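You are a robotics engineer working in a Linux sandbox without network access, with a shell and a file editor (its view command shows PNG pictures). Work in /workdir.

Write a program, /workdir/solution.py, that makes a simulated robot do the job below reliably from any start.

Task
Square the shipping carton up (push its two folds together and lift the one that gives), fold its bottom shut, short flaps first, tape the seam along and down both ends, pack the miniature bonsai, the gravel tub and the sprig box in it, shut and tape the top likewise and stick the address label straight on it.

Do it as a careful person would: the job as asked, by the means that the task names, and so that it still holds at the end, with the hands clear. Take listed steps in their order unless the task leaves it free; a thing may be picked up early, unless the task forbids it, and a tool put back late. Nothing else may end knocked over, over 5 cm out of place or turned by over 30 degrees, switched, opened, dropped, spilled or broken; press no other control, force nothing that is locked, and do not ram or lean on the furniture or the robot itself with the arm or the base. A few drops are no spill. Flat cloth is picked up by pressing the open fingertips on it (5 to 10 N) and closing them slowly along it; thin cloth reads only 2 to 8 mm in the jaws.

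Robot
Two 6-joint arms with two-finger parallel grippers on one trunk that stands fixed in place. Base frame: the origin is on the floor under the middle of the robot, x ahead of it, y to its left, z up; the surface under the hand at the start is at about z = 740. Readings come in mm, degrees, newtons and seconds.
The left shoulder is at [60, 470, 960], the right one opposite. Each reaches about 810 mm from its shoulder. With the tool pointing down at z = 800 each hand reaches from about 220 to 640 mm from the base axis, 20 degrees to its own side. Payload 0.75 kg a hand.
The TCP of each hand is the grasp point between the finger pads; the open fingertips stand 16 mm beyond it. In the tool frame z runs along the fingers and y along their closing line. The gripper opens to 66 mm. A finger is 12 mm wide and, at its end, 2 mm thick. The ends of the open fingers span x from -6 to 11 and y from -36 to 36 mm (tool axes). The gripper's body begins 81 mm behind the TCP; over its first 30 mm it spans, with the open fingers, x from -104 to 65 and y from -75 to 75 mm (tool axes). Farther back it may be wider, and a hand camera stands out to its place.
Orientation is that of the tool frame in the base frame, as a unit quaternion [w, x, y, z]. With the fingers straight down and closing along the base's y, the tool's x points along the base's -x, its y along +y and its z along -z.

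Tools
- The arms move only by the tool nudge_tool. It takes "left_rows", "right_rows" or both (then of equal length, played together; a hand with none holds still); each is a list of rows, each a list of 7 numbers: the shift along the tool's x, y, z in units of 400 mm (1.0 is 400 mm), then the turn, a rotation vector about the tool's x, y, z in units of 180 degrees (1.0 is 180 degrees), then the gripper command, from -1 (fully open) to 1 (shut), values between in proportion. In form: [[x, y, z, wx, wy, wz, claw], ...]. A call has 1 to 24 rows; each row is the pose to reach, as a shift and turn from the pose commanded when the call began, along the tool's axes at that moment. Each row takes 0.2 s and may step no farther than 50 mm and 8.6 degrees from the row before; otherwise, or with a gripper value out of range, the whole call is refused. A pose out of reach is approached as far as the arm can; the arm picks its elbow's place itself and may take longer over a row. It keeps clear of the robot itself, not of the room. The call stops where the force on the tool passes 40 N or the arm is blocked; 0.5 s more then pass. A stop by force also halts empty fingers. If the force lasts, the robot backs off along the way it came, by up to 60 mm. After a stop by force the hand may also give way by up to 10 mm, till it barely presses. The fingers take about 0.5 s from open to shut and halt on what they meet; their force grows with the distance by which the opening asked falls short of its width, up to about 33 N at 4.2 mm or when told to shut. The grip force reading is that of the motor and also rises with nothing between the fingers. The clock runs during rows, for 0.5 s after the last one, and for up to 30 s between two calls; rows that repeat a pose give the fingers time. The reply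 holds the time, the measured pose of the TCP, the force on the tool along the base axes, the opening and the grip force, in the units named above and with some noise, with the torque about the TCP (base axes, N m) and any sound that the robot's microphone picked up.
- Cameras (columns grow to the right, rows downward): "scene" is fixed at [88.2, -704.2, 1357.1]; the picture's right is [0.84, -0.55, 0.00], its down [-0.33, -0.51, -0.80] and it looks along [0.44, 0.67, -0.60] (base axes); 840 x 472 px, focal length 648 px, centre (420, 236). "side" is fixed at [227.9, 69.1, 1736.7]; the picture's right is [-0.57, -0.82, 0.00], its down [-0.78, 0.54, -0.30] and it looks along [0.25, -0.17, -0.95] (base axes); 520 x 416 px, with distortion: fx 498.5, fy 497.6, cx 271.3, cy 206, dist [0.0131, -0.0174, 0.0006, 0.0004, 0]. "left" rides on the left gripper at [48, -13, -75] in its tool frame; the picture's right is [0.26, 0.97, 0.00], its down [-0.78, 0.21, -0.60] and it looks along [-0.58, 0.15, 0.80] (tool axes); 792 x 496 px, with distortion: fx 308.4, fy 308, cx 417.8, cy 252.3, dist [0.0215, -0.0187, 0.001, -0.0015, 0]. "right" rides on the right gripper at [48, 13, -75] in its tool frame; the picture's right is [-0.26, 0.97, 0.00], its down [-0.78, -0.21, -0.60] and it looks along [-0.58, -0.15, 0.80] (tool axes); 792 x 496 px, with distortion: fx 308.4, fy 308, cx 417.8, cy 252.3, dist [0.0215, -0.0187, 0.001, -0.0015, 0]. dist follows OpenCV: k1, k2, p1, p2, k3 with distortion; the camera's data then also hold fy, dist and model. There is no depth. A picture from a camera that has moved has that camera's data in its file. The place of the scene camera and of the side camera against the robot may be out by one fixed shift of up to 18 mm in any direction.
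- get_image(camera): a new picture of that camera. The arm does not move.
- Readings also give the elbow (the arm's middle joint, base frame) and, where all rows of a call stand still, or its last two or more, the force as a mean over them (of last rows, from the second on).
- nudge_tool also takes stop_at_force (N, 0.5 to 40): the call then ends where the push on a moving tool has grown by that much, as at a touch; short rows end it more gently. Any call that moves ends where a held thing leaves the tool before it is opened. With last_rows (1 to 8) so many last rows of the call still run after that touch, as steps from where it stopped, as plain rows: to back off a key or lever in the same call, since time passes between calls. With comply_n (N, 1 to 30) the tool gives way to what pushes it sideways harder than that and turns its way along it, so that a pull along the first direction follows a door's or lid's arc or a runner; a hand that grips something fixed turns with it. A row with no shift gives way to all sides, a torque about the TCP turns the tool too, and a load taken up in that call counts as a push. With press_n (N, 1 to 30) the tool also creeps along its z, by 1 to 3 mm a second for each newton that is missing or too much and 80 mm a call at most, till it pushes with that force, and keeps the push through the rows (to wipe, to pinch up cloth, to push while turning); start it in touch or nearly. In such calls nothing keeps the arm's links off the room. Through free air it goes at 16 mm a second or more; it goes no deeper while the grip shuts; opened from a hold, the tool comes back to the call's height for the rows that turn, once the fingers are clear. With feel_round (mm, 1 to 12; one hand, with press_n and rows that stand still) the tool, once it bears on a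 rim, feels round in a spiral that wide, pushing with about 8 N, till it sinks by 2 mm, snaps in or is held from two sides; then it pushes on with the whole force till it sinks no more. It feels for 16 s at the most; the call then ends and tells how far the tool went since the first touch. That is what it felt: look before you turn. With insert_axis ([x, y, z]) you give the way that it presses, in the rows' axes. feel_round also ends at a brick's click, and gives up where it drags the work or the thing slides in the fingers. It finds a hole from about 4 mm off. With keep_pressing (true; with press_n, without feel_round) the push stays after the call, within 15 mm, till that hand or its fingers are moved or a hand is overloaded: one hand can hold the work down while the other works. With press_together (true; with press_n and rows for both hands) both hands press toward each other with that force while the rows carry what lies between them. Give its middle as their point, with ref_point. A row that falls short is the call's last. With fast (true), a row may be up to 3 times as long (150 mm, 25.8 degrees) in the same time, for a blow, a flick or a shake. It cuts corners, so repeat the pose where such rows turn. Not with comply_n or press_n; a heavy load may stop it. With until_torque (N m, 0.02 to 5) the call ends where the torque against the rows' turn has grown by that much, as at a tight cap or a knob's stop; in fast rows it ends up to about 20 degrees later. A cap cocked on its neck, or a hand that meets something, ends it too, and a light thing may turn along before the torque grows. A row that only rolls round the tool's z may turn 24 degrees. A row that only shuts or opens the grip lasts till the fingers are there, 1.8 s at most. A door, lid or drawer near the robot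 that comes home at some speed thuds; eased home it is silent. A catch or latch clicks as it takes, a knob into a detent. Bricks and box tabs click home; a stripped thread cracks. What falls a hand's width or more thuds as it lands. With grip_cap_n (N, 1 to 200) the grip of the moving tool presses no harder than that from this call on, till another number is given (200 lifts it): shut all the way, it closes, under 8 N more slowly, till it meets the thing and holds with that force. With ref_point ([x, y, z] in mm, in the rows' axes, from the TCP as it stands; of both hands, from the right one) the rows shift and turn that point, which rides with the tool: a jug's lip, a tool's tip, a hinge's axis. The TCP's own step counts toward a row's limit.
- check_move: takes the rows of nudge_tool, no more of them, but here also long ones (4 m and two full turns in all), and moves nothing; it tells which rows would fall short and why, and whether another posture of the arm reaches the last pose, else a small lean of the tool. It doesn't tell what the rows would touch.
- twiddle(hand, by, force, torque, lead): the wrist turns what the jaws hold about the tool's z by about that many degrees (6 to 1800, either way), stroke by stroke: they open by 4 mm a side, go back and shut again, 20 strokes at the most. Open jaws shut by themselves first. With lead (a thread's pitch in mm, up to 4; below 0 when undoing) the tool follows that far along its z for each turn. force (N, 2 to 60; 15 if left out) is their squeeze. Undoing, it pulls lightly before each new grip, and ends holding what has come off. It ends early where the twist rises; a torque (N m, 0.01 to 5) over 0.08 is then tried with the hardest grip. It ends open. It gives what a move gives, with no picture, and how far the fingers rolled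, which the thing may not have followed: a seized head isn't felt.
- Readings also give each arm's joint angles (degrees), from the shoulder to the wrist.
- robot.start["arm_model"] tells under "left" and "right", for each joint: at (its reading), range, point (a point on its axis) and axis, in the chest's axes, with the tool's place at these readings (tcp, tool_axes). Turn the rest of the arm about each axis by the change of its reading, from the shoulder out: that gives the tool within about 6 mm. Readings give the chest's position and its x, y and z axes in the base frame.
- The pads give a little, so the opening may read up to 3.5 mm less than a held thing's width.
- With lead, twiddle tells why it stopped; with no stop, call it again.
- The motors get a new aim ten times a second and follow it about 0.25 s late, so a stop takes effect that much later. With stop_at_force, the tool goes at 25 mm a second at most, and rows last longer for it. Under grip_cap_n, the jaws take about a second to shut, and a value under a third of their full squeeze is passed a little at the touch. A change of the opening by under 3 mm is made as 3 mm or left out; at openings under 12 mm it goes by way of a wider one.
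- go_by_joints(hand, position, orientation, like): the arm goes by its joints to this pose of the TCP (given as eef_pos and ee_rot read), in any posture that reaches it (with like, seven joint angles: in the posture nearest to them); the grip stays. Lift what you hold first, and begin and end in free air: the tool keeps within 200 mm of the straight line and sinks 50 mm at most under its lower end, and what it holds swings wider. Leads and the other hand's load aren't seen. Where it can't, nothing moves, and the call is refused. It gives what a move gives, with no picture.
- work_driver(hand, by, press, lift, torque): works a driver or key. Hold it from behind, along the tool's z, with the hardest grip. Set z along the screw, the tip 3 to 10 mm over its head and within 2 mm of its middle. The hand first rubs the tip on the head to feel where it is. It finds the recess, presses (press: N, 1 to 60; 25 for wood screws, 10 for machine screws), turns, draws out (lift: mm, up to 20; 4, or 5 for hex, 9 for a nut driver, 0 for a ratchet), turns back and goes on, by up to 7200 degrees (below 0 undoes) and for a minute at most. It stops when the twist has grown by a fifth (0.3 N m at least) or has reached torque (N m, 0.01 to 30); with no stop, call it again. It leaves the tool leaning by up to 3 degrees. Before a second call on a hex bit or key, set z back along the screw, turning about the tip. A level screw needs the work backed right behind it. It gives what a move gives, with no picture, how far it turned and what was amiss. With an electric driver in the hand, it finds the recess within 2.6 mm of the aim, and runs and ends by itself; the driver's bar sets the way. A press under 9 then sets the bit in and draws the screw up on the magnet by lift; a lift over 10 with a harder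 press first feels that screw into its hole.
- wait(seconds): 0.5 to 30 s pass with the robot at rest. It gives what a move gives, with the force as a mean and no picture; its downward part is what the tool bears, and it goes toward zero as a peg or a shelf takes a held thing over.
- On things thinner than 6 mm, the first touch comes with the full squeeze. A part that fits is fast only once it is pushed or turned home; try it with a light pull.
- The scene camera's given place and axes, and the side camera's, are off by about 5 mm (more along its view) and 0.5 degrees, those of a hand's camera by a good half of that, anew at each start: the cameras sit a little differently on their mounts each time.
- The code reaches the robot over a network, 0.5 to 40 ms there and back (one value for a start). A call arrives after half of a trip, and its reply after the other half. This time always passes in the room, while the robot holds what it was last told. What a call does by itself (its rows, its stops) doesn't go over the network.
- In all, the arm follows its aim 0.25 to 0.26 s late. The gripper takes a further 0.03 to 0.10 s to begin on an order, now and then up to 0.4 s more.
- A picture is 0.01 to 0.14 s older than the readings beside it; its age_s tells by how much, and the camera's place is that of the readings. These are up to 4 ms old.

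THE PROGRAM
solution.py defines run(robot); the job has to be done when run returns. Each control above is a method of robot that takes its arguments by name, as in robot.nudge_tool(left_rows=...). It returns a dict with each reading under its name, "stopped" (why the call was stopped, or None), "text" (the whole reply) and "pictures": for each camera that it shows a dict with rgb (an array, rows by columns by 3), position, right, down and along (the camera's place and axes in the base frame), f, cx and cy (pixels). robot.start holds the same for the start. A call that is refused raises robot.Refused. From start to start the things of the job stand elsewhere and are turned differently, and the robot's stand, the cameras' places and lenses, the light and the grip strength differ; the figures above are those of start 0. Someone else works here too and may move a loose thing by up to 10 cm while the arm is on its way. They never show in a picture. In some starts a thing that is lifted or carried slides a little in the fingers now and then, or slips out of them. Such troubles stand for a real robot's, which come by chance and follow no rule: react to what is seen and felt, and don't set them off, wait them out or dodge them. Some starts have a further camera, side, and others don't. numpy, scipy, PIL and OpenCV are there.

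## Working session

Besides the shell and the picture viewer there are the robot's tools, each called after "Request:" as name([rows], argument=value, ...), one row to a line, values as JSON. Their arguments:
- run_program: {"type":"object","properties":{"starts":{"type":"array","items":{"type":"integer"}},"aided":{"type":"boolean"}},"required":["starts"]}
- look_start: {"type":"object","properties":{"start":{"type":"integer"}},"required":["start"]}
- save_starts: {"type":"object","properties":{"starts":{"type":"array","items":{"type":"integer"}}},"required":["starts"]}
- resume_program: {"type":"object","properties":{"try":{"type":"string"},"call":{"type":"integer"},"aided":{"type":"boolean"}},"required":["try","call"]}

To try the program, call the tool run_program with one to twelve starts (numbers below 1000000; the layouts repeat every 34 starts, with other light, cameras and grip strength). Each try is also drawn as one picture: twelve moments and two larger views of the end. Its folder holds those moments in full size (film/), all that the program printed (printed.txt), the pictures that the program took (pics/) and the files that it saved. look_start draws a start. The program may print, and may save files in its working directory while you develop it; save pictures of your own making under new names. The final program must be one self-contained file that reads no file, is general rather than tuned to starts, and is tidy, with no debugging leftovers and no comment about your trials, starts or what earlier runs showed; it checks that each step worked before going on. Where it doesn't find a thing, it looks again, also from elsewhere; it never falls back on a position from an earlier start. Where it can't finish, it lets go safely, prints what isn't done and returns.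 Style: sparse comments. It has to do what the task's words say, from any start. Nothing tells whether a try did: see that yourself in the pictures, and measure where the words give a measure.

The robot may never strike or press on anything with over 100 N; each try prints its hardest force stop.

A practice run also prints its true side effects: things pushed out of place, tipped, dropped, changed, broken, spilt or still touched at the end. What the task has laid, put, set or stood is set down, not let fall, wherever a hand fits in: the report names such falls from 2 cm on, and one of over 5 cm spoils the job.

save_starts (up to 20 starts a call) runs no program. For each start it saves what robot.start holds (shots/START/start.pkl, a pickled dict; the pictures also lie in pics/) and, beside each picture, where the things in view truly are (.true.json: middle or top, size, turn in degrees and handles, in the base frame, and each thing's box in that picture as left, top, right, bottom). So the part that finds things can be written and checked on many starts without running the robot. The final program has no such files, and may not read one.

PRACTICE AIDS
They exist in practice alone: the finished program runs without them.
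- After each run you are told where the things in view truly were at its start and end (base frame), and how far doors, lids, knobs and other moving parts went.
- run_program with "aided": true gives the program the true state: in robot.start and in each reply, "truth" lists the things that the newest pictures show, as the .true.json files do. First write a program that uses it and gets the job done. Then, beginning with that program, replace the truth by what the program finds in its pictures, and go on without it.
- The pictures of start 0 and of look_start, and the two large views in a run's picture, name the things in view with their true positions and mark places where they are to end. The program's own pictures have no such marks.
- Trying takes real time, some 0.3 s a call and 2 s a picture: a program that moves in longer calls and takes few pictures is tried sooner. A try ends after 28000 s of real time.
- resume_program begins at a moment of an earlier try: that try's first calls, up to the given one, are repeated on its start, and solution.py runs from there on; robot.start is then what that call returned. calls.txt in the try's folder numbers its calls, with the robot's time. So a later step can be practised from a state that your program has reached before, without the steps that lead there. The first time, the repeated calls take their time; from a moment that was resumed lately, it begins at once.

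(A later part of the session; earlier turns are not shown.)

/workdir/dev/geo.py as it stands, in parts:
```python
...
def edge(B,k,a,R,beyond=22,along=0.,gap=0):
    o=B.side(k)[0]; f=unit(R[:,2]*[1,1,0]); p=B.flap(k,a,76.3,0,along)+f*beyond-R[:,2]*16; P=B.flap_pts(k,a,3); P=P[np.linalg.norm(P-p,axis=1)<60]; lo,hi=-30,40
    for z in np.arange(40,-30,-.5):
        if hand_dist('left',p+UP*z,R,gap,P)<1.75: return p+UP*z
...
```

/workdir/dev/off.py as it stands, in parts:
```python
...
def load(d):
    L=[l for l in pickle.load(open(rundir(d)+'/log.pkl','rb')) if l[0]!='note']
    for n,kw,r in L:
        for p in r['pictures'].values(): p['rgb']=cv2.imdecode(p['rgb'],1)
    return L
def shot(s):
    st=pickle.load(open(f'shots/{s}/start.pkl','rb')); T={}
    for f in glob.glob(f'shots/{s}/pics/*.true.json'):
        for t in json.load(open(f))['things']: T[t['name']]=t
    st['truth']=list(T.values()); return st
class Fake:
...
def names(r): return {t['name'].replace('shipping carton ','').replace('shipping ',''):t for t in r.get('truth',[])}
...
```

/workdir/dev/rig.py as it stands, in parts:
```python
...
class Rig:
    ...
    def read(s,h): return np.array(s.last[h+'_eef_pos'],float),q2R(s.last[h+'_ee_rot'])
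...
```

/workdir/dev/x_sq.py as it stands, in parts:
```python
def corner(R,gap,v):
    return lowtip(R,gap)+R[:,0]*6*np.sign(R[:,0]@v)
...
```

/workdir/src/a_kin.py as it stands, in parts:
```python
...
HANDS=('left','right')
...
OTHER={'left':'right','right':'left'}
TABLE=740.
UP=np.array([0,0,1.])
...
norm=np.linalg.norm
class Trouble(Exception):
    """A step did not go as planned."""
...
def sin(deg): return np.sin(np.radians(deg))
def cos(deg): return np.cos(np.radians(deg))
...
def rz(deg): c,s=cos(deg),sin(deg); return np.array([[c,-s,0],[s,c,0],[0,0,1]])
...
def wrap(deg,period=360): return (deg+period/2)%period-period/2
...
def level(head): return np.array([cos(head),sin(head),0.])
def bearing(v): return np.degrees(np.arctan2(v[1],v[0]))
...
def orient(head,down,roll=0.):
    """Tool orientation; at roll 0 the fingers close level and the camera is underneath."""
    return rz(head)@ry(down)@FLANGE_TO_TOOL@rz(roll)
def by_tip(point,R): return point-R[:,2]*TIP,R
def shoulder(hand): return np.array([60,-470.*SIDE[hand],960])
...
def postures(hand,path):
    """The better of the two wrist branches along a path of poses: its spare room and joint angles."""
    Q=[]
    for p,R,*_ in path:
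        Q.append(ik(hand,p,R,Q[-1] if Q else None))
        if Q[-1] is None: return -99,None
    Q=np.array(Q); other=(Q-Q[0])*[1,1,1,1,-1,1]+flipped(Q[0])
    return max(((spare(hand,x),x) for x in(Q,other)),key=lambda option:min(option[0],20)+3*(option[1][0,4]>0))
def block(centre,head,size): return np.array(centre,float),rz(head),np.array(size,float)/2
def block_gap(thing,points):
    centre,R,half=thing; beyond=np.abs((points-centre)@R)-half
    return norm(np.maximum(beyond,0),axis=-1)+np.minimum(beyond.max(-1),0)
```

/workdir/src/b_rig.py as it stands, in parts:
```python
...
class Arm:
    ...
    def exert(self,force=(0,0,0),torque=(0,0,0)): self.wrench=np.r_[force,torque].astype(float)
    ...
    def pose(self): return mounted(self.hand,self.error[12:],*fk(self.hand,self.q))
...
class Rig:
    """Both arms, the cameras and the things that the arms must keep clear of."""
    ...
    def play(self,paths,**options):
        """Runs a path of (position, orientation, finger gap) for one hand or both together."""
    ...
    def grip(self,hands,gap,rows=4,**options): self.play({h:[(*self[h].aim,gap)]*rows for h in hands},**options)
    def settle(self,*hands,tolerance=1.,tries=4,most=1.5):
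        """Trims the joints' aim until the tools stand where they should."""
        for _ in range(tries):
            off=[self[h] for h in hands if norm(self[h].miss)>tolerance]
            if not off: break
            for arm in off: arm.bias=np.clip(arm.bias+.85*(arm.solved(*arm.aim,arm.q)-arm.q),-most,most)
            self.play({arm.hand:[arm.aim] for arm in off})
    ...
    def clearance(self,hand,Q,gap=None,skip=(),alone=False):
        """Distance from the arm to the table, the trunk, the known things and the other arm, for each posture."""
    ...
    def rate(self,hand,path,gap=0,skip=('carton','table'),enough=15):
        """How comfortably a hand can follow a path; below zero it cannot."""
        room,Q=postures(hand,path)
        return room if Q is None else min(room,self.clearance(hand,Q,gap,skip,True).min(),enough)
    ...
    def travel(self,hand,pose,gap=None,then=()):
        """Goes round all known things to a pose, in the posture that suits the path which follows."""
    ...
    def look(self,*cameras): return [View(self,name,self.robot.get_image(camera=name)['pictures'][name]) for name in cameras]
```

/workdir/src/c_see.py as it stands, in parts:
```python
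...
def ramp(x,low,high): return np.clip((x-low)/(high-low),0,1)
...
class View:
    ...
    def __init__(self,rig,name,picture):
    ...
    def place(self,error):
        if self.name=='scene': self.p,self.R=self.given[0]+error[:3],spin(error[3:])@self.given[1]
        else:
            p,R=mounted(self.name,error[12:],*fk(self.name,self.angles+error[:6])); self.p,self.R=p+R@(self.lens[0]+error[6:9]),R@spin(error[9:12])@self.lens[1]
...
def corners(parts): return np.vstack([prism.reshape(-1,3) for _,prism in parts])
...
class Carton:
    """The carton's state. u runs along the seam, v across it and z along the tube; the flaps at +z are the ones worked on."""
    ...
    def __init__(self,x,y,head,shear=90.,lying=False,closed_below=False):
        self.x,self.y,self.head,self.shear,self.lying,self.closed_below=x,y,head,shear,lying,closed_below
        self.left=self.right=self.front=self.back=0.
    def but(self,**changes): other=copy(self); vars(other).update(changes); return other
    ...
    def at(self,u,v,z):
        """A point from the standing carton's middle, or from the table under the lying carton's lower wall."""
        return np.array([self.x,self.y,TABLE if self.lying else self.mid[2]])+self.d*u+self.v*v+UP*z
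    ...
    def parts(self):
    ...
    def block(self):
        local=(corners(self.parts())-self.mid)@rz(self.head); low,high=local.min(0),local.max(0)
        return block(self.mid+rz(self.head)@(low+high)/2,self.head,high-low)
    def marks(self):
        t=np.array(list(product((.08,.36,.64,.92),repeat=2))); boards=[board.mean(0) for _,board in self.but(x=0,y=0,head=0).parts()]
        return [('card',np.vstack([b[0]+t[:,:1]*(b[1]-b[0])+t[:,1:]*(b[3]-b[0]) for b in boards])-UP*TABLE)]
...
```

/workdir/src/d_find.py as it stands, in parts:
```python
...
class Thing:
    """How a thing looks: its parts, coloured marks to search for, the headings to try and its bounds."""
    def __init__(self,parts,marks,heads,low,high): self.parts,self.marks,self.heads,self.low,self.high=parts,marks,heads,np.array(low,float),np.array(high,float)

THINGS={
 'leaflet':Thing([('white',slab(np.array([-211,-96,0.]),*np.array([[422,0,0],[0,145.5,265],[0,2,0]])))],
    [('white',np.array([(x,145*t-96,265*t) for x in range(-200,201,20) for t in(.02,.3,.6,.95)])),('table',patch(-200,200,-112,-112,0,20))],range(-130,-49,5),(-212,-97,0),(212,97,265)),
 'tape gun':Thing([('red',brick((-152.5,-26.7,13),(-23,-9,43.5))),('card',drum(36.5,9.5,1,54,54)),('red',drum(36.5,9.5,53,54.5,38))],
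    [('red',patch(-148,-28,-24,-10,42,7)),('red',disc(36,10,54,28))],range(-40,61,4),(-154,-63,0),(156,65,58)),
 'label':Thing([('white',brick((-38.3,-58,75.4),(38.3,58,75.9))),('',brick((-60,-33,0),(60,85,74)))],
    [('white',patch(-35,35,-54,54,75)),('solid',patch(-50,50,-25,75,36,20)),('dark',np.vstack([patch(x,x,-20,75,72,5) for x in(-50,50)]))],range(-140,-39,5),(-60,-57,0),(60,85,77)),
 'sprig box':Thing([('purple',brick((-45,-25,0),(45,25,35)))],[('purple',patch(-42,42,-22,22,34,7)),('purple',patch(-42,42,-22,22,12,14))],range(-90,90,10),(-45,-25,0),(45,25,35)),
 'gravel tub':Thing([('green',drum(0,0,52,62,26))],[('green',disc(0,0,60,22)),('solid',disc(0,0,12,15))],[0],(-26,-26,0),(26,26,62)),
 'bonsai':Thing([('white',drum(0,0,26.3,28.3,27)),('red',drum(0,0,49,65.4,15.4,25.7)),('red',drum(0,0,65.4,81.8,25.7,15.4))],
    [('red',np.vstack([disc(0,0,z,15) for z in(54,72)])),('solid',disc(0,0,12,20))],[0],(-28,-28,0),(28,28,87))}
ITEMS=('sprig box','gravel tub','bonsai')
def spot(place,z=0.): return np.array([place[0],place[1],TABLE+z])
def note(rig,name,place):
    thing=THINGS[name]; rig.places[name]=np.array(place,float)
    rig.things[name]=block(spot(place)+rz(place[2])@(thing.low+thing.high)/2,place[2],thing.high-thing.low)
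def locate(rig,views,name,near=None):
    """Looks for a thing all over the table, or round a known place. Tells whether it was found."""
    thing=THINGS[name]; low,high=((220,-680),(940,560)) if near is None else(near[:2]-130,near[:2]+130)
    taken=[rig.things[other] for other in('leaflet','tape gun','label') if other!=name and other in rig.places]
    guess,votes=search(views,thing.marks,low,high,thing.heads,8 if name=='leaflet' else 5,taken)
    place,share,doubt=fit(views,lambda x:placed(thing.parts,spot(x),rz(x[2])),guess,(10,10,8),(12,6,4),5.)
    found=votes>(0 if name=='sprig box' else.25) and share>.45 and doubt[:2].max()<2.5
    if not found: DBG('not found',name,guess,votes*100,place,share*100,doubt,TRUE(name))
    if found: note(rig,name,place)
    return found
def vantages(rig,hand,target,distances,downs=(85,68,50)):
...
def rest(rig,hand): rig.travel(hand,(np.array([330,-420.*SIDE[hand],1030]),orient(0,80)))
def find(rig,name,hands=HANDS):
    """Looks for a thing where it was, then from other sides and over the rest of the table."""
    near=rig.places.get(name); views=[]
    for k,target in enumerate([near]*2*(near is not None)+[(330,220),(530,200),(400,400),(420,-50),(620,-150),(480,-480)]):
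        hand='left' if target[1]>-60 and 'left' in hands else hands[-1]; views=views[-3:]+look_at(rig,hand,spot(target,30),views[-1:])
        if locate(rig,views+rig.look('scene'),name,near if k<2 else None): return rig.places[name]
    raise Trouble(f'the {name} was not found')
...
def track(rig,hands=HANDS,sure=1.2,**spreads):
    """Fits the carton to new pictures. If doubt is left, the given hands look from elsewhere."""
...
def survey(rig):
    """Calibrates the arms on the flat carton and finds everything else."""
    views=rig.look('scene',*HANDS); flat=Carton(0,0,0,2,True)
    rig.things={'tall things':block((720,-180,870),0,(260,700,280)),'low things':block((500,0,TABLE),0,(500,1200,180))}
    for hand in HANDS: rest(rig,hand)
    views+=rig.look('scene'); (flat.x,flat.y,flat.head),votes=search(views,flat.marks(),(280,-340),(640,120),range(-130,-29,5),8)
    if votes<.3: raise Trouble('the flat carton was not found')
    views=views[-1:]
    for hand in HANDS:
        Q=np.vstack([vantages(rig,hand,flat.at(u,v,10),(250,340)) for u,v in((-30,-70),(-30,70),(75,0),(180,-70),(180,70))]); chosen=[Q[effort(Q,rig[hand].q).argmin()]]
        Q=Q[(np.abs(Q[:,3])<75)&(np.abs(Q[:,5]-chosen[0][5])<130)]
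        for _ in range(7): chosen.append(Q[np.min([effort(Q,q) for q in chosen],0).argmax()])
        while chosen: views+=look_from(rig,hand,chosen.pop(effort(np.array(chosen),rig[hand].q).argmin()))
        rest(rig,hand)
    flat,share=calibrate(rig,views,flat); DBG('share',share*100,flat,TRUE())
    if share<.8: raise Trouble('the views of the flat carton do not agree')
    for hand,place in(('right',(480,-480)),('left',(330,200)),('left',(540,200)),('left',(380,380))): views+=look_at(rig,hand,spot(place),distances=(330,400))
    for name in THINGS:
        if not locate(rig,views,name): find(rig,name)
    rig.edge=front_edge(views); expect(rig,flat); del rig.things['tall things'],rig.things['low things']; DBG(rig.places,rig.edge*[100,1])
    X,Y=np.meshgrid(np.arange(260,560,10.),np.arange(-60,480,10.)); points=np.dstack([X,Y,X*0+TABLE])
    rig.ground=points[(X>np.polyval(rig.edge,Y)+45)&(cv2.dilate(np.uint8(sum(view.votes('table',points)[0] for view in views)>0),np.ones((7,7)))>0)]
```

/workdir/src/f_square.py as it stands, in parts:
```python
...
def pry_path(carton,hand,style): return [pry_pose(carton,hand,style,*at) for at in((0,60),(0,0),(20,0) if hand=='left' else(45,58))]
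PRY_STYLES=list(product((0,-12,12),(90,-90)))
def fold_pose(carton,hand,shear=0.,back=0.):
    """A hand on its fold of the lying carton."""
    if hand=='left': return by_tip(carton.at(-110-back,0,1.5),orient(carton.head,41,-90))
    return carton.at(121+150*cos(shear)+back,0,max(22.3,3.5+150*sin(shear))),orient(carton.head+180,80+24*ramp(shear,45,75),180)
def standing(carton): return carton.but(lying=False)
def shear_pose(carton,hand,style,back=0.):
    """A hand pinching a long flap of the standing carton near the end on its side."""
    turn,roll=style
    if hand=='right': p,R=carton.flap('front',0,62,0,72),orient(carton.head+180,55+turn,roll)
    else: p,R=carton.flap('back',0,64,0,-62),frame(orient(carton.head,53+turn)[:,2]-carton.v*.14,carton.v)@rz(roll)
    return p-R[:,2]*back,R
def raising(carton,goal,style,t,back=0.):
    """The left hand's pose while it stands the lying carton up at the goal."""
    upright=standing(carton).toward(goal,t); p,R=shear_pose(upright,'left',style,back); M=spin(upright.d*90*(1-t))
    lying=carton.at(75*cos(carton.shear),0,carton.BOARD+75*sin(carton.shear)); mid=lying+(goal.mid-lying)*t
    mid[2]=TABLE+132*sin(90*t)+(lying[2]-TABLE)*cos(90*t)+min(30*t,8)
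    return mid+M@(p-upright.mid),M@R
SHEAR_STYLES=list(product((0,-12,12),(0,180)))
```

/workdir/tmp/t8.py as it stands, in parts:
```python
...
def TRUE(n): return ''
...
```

```bash
cd /workdir && cat > dev/lay.py <<'EOF'
# approximate layouts for dry runs
ROUGH=pickle.load(open('/workdir/tmp/rough.pkl','rb'))
KNOWN={('tape gun',0):(552,-476,11),('tape gun',7):(464,-456,10),('tape gun',29):(464,-456,10),('tape gun',13):(586,-394,0),('tape gun',14):(483,-571,25),('leaflet',0):(792,-114,-90),('leaflet',7):(818,-141,-90),('leaflet',29):(818,-141,-90),('leaflet',14):(804,-229,-87),('leaflet',20):(701,-170,-94),('leaflet',22):(720,-235,-95),('leaflet',17):(850,-200,-90),('carton',32):(450,-170,-85),('carton',33):(400,-130,-90)}
def layout(s):
    T=names(shot(s)); out={}
    for name in(*THINGS,'carton'):
        t=next((t for n,t in T.items() if (name==n or name!='carton' and name in n) and 'feeder' not in n),None)
        out[name]=np.array([*t['centre'][:2],t['yaw']] if t else KNOWN[name,s] if (name,s) in KNOWN else ROUGH[s,name],float)
    out['tape gun'][2]=np.clip(out['tape gun'][2],-8,26)
    return out
EOF
python3 - <<'EOF'
import re
s=open('/workdir/src/f_square.py').read()
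s=s.replace("PRY_STYLES=list(product((0,-12,12),(90,-90)))","PRY_STYLES={'left':list(product((0,-8),(90,-90))),'right':list(product((0,15,30),(90,-90)))}")
s=s.replace("orient(carton.head,41,-90)","orient(carton.head,41,90)")
open('/workdir/src/f_square.py','w').write(s)
EOF
cat > src/e_plan.py <<'EOF'

#: Choosing where and how to work
ENOUGH=10.
def easiest(rig,hand,path_of,styles,gap=0):
    """The first style whose path is comfortable, or else the best one, with its rating."""
    best=(-np.inf,None)
    for style in styles:
        best=max(best,(rig.rate(hand,path_of(style),gap,enough=ENOUGH),style),key=lambda option:option[0])
        if best[0]>=ENOUGH: break
    return best
def footing(rig,carton):
    """Room between the carton and other things, or between its base and the table's edge."""
    points=carton.marks()[0][1]@rz(carton.head).T+spot((carton.x,carton.y)); bounds=corners(carton.parts())
    gaps=[block_gap(thing,np.vstack([points,bounds])).min()-10 for name,thing in rig.things.items() if name!='carton']
    return min(*gaps,(bounds[:,0]-np.polyval(rig.edge,bounds[:,1])).min()+(75 if carton.lying else 15))
def station(rig,needs,like,xs,ys,heads):
    """The place for the carton, near the given one, that suits the hands best. needs yields the ratings of their paths."""
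    def cost(carton): return np.hypot(carton.x-like.x,carton.y-like.y)/40+abs(carton.head-like.head)/8
    best=(-40,None)
    for carton in sorted((like.but(x=x,y=y,head=head) for x,y,head in product(xs,ys,heads)),key=cost):
        score=min(ENOUGH,footing(rig,carton))-cost(carton); ratings=needs(carton)
        while score>best[0]:
            rating=next(ratings,None)
            if rating is None: best=(score,carton)
            else: score=min(score,rating-cost(carton))
    DBG('station',best[1],best[1] and [footing(rig,best[1]),*needs(best[1])])
    if best[1] is None: raise Trouble('there is no room for the carton')
    return best[1]
EOF
cat > tmp/fs.py <<'EOF'
exec(open('dev/off.py').read()); exec(open('dev/lay.py').read())
def DBG(*a): print(*[('<%d,%d,%d>'%(x.x,x.y,x.head) if isinstance(x,Carton) else np.round(x).astype(int) if isinstance(x,list) else x) for x in a],end=' ')
P=Carton(385,0,-88,46)
def needs(c):
    for h in HANDS: yield easiest(rig,h,lambda s:pry_path(c,h,s),PRY_STYLES[h],66)[0]
    yield rig.rate('left',[fold_pose(c,'left',0,b) for b in(15,0)])
    yield rig.rate('right',[fold_pose(c,'right',t) for t in(5,30,60,98)],66)
    yield easiest(rig,'left',lambda s:[raising(c.but(shear=48),P,s,0,42)]+[raising(c.but(shear=48),P,s,t) for t in np.linspace(0,1,4)],SHEAR_STYLES)[0]
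for s in map(int,sys.argv[1:]):
    rig=Rig(Fake(shot(s))); L=layout(s); rig.edge=np.array([0,310 if s in(8,31) else 250])
    for n in('leaflet','tape gun','label'): note(rig,n,L[n])
    t=time.time(); print(s,L['carton'],end=' '); station(rig,needs,Carton(*L['carton'],2,True),range(420,521,15),range(-200,-19,15),range(-105,-69,5)); print('%.0fs'%(time.time()-t))
EOF
python3 tmp/fs.py 0 1 3 5 6 7 16 22 26 27 28 30
```

```text
0 [378. -83. -62.] station <480,-110,-100> [10  3  9  4  9  3] 6s
1 [423. -92. -95.] station <435,-140,-105> [ -7   2 -10  -8   1  -3] 6s
3 [ 404. -180.  -64.] station <495,-95,-80> [ 4 10 10 11 15  3] 4s
5 [ 497. -161.  -99.] station <420,-140,-100> [ 15   2 -10  -9  -9  -4] 3s
6 [ 355. -157. -102.] station <435,-110,-90> [28  1  0  8 15 -1] 4s
7 [450. -55. -90.] station <435,-80,-95> [18  2 -2  7  7 -4] 4s
16 [ 483. -194.  -93.] station <435,-140,-90> [21  1 10  2 15 -1] 4s
22 [ 357. -119. -101.] station <420,-185,-100> [-1 -1  1  4 11 -4] 3s
26 [ 536. -219.  -94.] station <435,-200,-95> [31  2  4 -2 15 -3] 5s
27 [ 405. -197.  -90.] station <420,-200,-90> [ 69 -14  10 -13  15  -4] 4s
28 [ 397. -230.  -93.] station <435,-200,-90> [56  0  3  7 15 -3] 3s
30 [ 472. -110.  -62.] station <435,-140,-90> [55  1  3  5 15 -1] 5s
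```

```bash
cd /workdir && python3 - <<'EOF'
def sub(f,*pairs):
    s=open('/workdir/src/'+f).read()
    for a,b in zip(pairs[::2],pairs[1::2]):
        assert s.count(a)==1,(f,a,s.count(a)); s=s.replace(a,b)
    open('/workdir/src/'+f,'w').write(s)
sub('a_kin.py','''def block(centre,head,size): return np.array(centre,float),rz(head),np.array(size,float)/2
def block_gap(thing,points):
    centre,R,half=thing; beyond=np.abs((points-centre)@R)-half
    return norm(np.maximum(beyond,0),axis=-1)+np.minimum(beyond.max(-1),0)''','''def block(origin,head,*spans):
    """An obstacle made of boxes, each given by its least and greatest corner."""
    low,high=np.array(spans,float).transpose(1,0,2)
    return np.array(origin,float),rz(head),(low+high)/2,(high-low)/2
def block_gap(thing,points):
    origin,R,centres,halves=thing; beyond=np.abs(((points-origin)@R)[...,None,:]-centres)-halves
    return (norm(np.maximum(beyond,0),axis=-1)+np.minimum(beyond.max(-1),0)).min(-1)''')
sub('c_see.py','''        local=(corners(self.parts())-self.mid)@rz(self.head); low,high=local.min(0),local.max(0)
        return block(self.mid+rz(self.head)@(low+high)/2,self.head,high-low)''','''        points=corners(self.parts()); local=(points-points.mean(0))@rz(self.head)
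        return block(points.mean(0),self.head,(local.min(0),local.max(0)))''')
sub('d_find.py','''    def __init__(self,parts,marks,heads,low,high): self.parts,self.marks,self.heads,self.low,self.high=parts,marks,heads,np.array(low,float),np.array(high,float)''','''    def __init__(self,parts,marks,heads,*bounds): self.parts,self.marks,self.heads,self.bounds=parts,marks,heads,bounds''',
 '(-212,-97,0),(212,97,265))','((-212,-97,0),(212,97,90)),((-212,-49,0),(212,97,180)),((-212,0,0),(212,97,267)))',
 '(-154,-63,0),(156,65,58))','((-154,-30,0),(0,-5,45)),((-20,-25,0),(93,42,56)),((2,-50,0),(70,65,56)),((70,-63,0),(156,0,58)))',
 '(-60,-57,0),(60,85,77))','((-60,-33,0),(60,85,77)),((-39,-58,68),(39,0,77)))',
 '(-45,-25,0),(45,25,35))}' if 0 else ",(-45,-25,0),(45,25,35)),\n",",((-45,-25,0),(45,25,35))),\n",
 '(-26,-26,0),(26,26,62))','((-26,-26,0),(26,26,62)))','(-28,-28,0),(28,28,87))','((-28,-28,0),(28,28,87)))',
 '''    thing=THINGS[name]; rig.places[name]=np.array(place,float)
    rig.things[name]=block(spot(place)+rz(place[2])@(thing.low+thing.high)/2,place[2],thing.high-thing.low)''','''    rig.places[name]=np.array(place,float); rig.things[name]=block(spot(place),place[2],*THINGS[name].bounds)''',
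 '''rig.things={'tall things':block((720,-180,870),0,(260,700,280)),'low things':block((500,0,TABLE),0,(500,1200,180))}''','''rig.things={'unseen':block(UP*TABLE,0,((590,-530,0),(850,170,270)),((250,-600,0),(750,600,90)))}''',
 "rig.things['tall things'],rig.things['low things']","rig.things['unseen']")
sub('f_square.py',"""def fold_pose(carton,hand,shear=0.,back=0.):
    \"\"\"A hand on its fold of the lying carton.\"\"\"
    if hand=='left': return by_tip(carton.at(-110-back,0,1.5),orient(carton.head,41,90))
    return carton.at(121+150*cos(shear)+back,0,max(22.3,3.5+150*sin(shear))),orient(carton.head+180,80+24*ramp(shear,45,75),180)""",
"""def backstop_pose(carton,style,back=0.):
    \"\"\"The shut left hand at the fold that stays on the table.\"\"\"
    turn,roll=style
    return by_tip(carton.at(-110-back,-turn*.8,1.5),orient(carton.head+turn,41,roll))
BACKSTOP_STYLES=list(product((0,15),(90,-90)))
def fold_pose(carton,shear,back=0.):
    \"\"\"The open right hand behind the fold that gives.\"\"\"
    return carton.at(121+150*cos(shear)+back,0,max(22.3,3.5+150*sin(shear))),orient(carton.head+180,80+24*ramp(shear,45,75),180)""",
"-carton.v*.14","-carton.v*.22")
open('/workdir/tmp/sub.py','w').write('''def sub(f,*pairs):
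    s=open('/workdir/src/'+f).read()
    for a,b in zip(pairs[::2],pairs[1::2]):
        assert s.count(a)==1,(f,a,s.count(a)); s=s.replace(a,b)
    open('/workdir/src/'+f,'w').write(s)
''')
EOF
cat > tmp/fs.py <<'EOF'
exec(open('dev/off.py').read()); exec(open('dev/lay.py').read())
def DBG(*a): print(*[('<%d,%d,%d>'%(x.x,x.y,x.head) if isinstance(x,Carton) else np.round(x).astype(int) if isinstance(x,list) else x) for x in a[1:]],end=' ')
P=Carton(385,0,-88,46)
def pry(c):
    for h in HANDS: yield easiest(rig,h,lambda s:pry_path(c,h,s),PRY_STYLES[h],66)[0]
def push(c):
    yield easiest(rig,'left',lambda s:[backstop_pose(c,s,b) for b in(15,0)],BACKSTOP_STYLES)[0]
    yield rig.rate('right',[fold_pose(c,t) for t in(5,30,60,98)],66)
    yield easiest(rig,'left',lambda s:[raising(c.but(shear=48),P,s,0,42)]+[raising(c.but(shear=48),P,s,t) for t in np.linspace(0,1,4)],SHEAR_STYLES)[0]
def needs(c): yield from pry(c); yield from push(c)
for s in map(int,sys.argv[1:]):
    rig=Rig(Fake(shot(s))); L=layout(s); rig.edge=np.array([0,310 if s in(8,31) else 250])
    for n in('leaflet','tape gun','label'): note(rig,n,L[n])
    t=time.time(); print(s,end=' ')
    for f in(needs,pry): station(rig,f,Carton(*L['carton'],2,True),range(420,521,15),range(-200,-19,15),range(-105,-69,5))
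    print('%.0fs'%(time.time()-t))
EOF
python3 tmp/fs.py 0 1 3 5 6 7 9 22 > tmp/a.txt & python3 tmp/fs.py 13 16 25 26 27 28 30 32 > tmp/b.txt; wait; cat tmp/a.txt tmp/b.txt
```

```text
0 <495,-80,-80> [15 10 10 10 14 10] <495,-80,-80> [15 10 10] 4s
1 <450,-140,-90> [34  2  2  6  4  6] <480,-35,-95> [30 10 10] 8s
3 <495,-95,-85> [20 10 10 10 15 10] <495,-110,-85> [27 10 10] 5s
5 <450,-110,-95> [15  3  7  6 15  6] <480,-110,-95> [11  7  8] 5s
6 <480,-95,-85> [24  9 10 10 15 10] <450,-35,-100> [25 10 10] 5s
7 <465,-65,-90> [45  7 10  8 15  6] <495,-35,-90> [75 10 10] 5s
9 <465,-110,-90> [30  5 10 10  6  6] <495,-95,-90> [26 10 10] 5s
22 <420,-80,-100> [35  2  5  4 15  4] <465,-65,-100> [ 9  8 10] 4s
13 <480,-50,-85> [24  9 10 10 11 10] <495,-20,-95> [31 10 10] 3s
16 <480,-155,-85> [17  7 10  7 15  5] <495,-140,-90> [ 8 10 10] 4s
25 <465,-20,-90> [80  8  9 10  7  6] <465,-20,-95> [72 10 10] 7s
26 <465,-185,-90> [52  5 10  8 15  4] <495,-140,-90> [60 10 10] 5s
27 <435,-200,-90> [70  0 10 -3 15  2] <495,-140,-90> [10 10 10] 5s
28 <465,-185,-90> [35  5 10 10 15  4] <480,-170,-95> [16  6 10] 3s
30 <480,-125,-85> [32  8  9  9 15  7] <495,-110,-85> [13 10 10] 5s
32 <480,-125,-85> [22  8 10  9 15  7] <495,-110,-85> [11 10 10] 4s
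```

```bash
cd /workdir && python3 - <<'EOF'
exec(open('tmp/sub.py').read())
sub('d_find.py',"    if found: note(rig,name,place)\n","    if found: note(rig,name,place if near is None else[*place[:2],near[2]+wrap(place[2]-near[2],180)])\n")
EOF
cat > src/e_plan.py <<'EOF'

#: Choosing where and how to work
ENOUGH=10.
def easiest(rig,hand,path_of,styles,gap=0,skip=('carton','table')):
    """The rating of the first style whose path is comfortable, or else of the best one, and that style."""
    best=(-np.inf,None)
    for style in styles:
        best=max(best,(rig.rate(hand,path_of(style),gap,skip,ENOUGH),style),key=lambda option:option[0])
        if best[0]>=ENOUGH: break
    return best
class Move:
    """A hand's part in a step: its path for a state of the carton, the styles to choose from and its finger gap."""
    def __init__(self,hand,path,styles=((),),gap=0): self.hand,self.path,self.styles,self.gap=hand,path,styles,gap
    def best(self,rig,carton): return easiest(rig,self.hand,lambda style:self.path(carton,style),self.styles,self.gap)
def footing(rig,carton):
    """Room between the carton and other things, or between its base and the table's edge."""
    points=carton.marks()[0][1]@rz(carton.head).T+spot((carton.x,carton.y)); bounds=corners(carton.parts())
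    gaps=[block_gap(thing,np.vstack([points,bounds])).min()-10 for name,thing in rig.things.items() if name!='carton']
    return min(*gaps,(bounds[:,0]-np.polyval(rig.edge,bounds[:,1])).min()+(85 if carton.lying else 15))
def station(rig,moves,like,xs,ys,heads):
    """The place for the carton, near the given one, from which the hands make their moves most comfortably."""
    def cost(carton): return np.hypot(carton.x-like.x,carton.y-like.y)/40+abs(carton.head-like.head)/8+2*(carton is not like)
    best=(-30,None); moves=list(moves)
    for carton in sorted([like,*(like.but(x=x,y=y,head=head) for x,y,head in product(xs,ys,heads))],key=cost):
        if ENOUGH-cost(carton)<=best[0]: break
        score=min(ENOUGH,footing(rig,carton))-cost(carton)
        for k,move in enumerate(moves):
            if score<=best[0]: break
            score=min(score,move.best(rig,carton)[0]-cost(carton))
            if score<=best[0]: moves.insert(0,moves.pop(k))
        if score>best[0]: best=(score,carton)
    if best[1] is None: raise Trouble('there is no room for the carton')
    DBG('station',best[1],footing(rig,best[1]),[move.best(rig,best[1])[0] for move in moves])
    return best[1]
def apart(a,b): return np.hypot(a.x-b.x,a.y-b.y)+3*abs(a.head-b.head)
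def go(rig,hand,path,gap):
    """Travels to the start of a path, after sending the other hand away if that is in the way."""
    Q=postures(hand,path)[1]
    if Q is not None and not rig[OTHER[hand]].busy and rig.clearance(hand,Q[:1],gap,tuple(rig.things))<20: rest(rig,OTHER[hand])
    rig.travel(hand,path[0],gap,path[1:])
def approach(rig,*moves,**spreads):
    """Brings the hands to the start of their moves and looks again. Returns the carton and each move's style."""
    for _ in range(4):
        before=rig.carton; styles=[move.best(rig,before)[1] for move in moves]
        for move,style in zip(moves,styles): go(rig,move.hand,move.path(before,style),move.gap)
        rig.settle(*(move.hand for move in moves),tolerance=2.5,tries=1)
        try: track(rig,(),2,**spreads)
        except Trouble: track(rig,[move.hand for move in moves],**spreads); continue
        if apart(before,rig.carton)<30: return rig.carton,*styles
    raise Trouble('the carton does not stay in one place')
def above(pose,height): return pose[0]+UP*height,*pose[1:]
EOF
cat > src/f_clear.py <<'EOF'

#: Making room
PACKING={'sprig box':(0,36,20),'gravel tub':(16,58,0),'bonsai':(2,34,0)}
CARRYING={'sprig box':24,'gravel tub':45,'bonsai':28}
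WIDTH={'sprig box':50,'gravel tub':52,'bonsai':52}
def grasp_pose(place,style,back=0.):
    turn,lean,height,offset=style; head=place[2]+turn; R=orient(head,90+lean)
    return spot(place,height)+level(head)*offset-R[:,2]*back,R
def grasp_styles(hand,name,place,packing=False):
    """Ways to take an item (turn, lean, height, offset), the most natural first."""
    natural=bearing(spot(place)-shoulder(hand))-place[2]
    turns=sorted((0,180) if name=='sprig box' else range(0,360,20),key=lambda turn:abs(wrap(turn-natural)))
    return [(turn,*rest) for rest in([PACKING[name]] if packing else[(lean,CARRYING[name],0) for lean in(0,-20,20,-35,35,-48,48)]) for turn in turns]
def best_grasp(rig,hand,name,place,packing=False):
    return easiest(rig,hand,lambda style:[grasp_pose(place,style,back) for back in(95,0)],grasp_styles(hand,name,place,packing),66,(name,'table'))
def carrying(place,goal,style,lift):
    n=int(max(norm((goal-place)[:2])/35,abs(goal[2]-place[2])/7))+2
    return [above(grasp_pose(place+(goal-place)*t,style),lift) for t in np.linspace(0,1,n)]
def take(rig,hand,name,choose):
    """Takes hold of an item in the style that choose gives for its place. Returns the style."""
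    for _ in range(4):
        place=rig.places[name]; style=choose(place)
        go(rig,hand,[grasp_pose(place,style,back) for back in(95,0)],66); rig.settle(hand,tolerance=2,tries=1)
        if not locate(rig,rig.look(hand,'scene'),name,place): find(rig,name,(hand,))
        elif norm(rig.places[name]-place)<15: break
    else: raise Trouble(f'the {name} does not stay in one place')
    place=rig.places[name]; DBG('take',name,place,TRUE(name),style); rig.move(hand,*grasp_pose(place,style,60)); rig.move(hand,*grasp_pose(place,style),step=15); rig.settle(hand,tolerance=1.5)
    rig.grip([hand],0,6,grip_cap_n=10); DBG('opening',rig[hand].opening)
    if not -12<rig[hand].opening-WIDTH[name]<8: raise Trouble(f'the {name} was missed')
    del rig.things[name]; rig[hand].held=name; rig[hand].exert(UP)
    return style
def set_down(rig,hand,pose):
    rig.move(hand,*above(pose,4),step=15); rig[hand].exert(); rig.move(hand,*above(pose,-2)); rig.grip([hand],66,4,grip_cap_n=200); rig[hand].held=None
def parking(rig,hand,name,place):
    """The nearest good place to put an item out of the way, with the style and the height for carrying it there."""
    others=[thing for other,thing in rig.things.items() if other!=name]; radius=norm(THINGS[name].bounds[0][1][:2]); skip=(name,'table')
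    def room(points): return np.min([block_gap(thing,points) for thing in others],0)
    points=rig.ground[(room(rig.ground+UP*9)>(80 if hand=='left' else 55))&(rig.ground[:,1]>=(310 if hand=='left' else 0))]
    points=points[np.argsort(norm(points-spot(place),axis=1)-.7*points[:,1]*(hand=='left'))]
    styles=[style for style in grasp_styles(hand,name,place) if rig.rate(hand,[grasp_pose(place,style,back) for back in(95,0)],66,skip)>=min(5,best_grasp(rig,hand,name,place)[0])][:4] if 0 else None
    least=min(5,best_grasp(rig,hand,name,place)[0])
    styles=[style for style in grasp_styles(hand,name,place) if rig.rate(hand,[grasp_pose(place,style,back) for back in(95,0)],66,skip)>=least][:3]
    for lift,point,turn in product((20,105),points,(0,30,-30,60,-60)):
        if lift<50 and room(np.linspace(spot(place,lift),point+UP*lift,20))[2:].min()<radius: continue
        swing=bearing(point-shoulder(hand))-bearing(spot(place)-shoulder(hand)); goal=np.array([*point[:2],place[2]+swing+turn])
        for style in styles:
            path=carrying(place,goal,style,lift)
            if rig.rate(hand,path[::3]+[grasp_pose(goal,style,back) for back in(0,70)],66,skip)>=least-2 and best_grasp(rig,'left',name,goal,hand=='left')[0]>=7: return goal,style,lift
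    raise Trouble(f'there is no place for the {name}')
def make_room(rig):
    """Moves the items to the left, away from where the carton is worked on."""
    for _ in range(8):
        names=[name for name in ITEMS if rig.places[name][1]<295 or best_grasp(rig,'left',name,rig.places[name],True)[0]<3]
        if not names: return
        name=max(names,key=lambda name:rig.places[name][1]); hand='left' if best_grasp(rig,'left',name,rig.places[name])[0]>1 else 'right'
        style=take(rig,hand,name,lambda place:parking(rig,hand,name,place)[1]); place=rig.places[name]; goal,_,lift=parking(rig,hand,name,place)
        path=carrying(place,goal,style,lift); rig.move(hand,*path[0],step=20); rig.play({hand:path}); set_down(rig,hand,grasp_pose(goal,style))
        note(rig,name,goal); rig.move(hand,*grasp_pose(goal,style,70),step=25); DBG('parked',name,goal,lift)
    raise Trouble('the items are still in the way')
EOF
```

```text
(no output)
```

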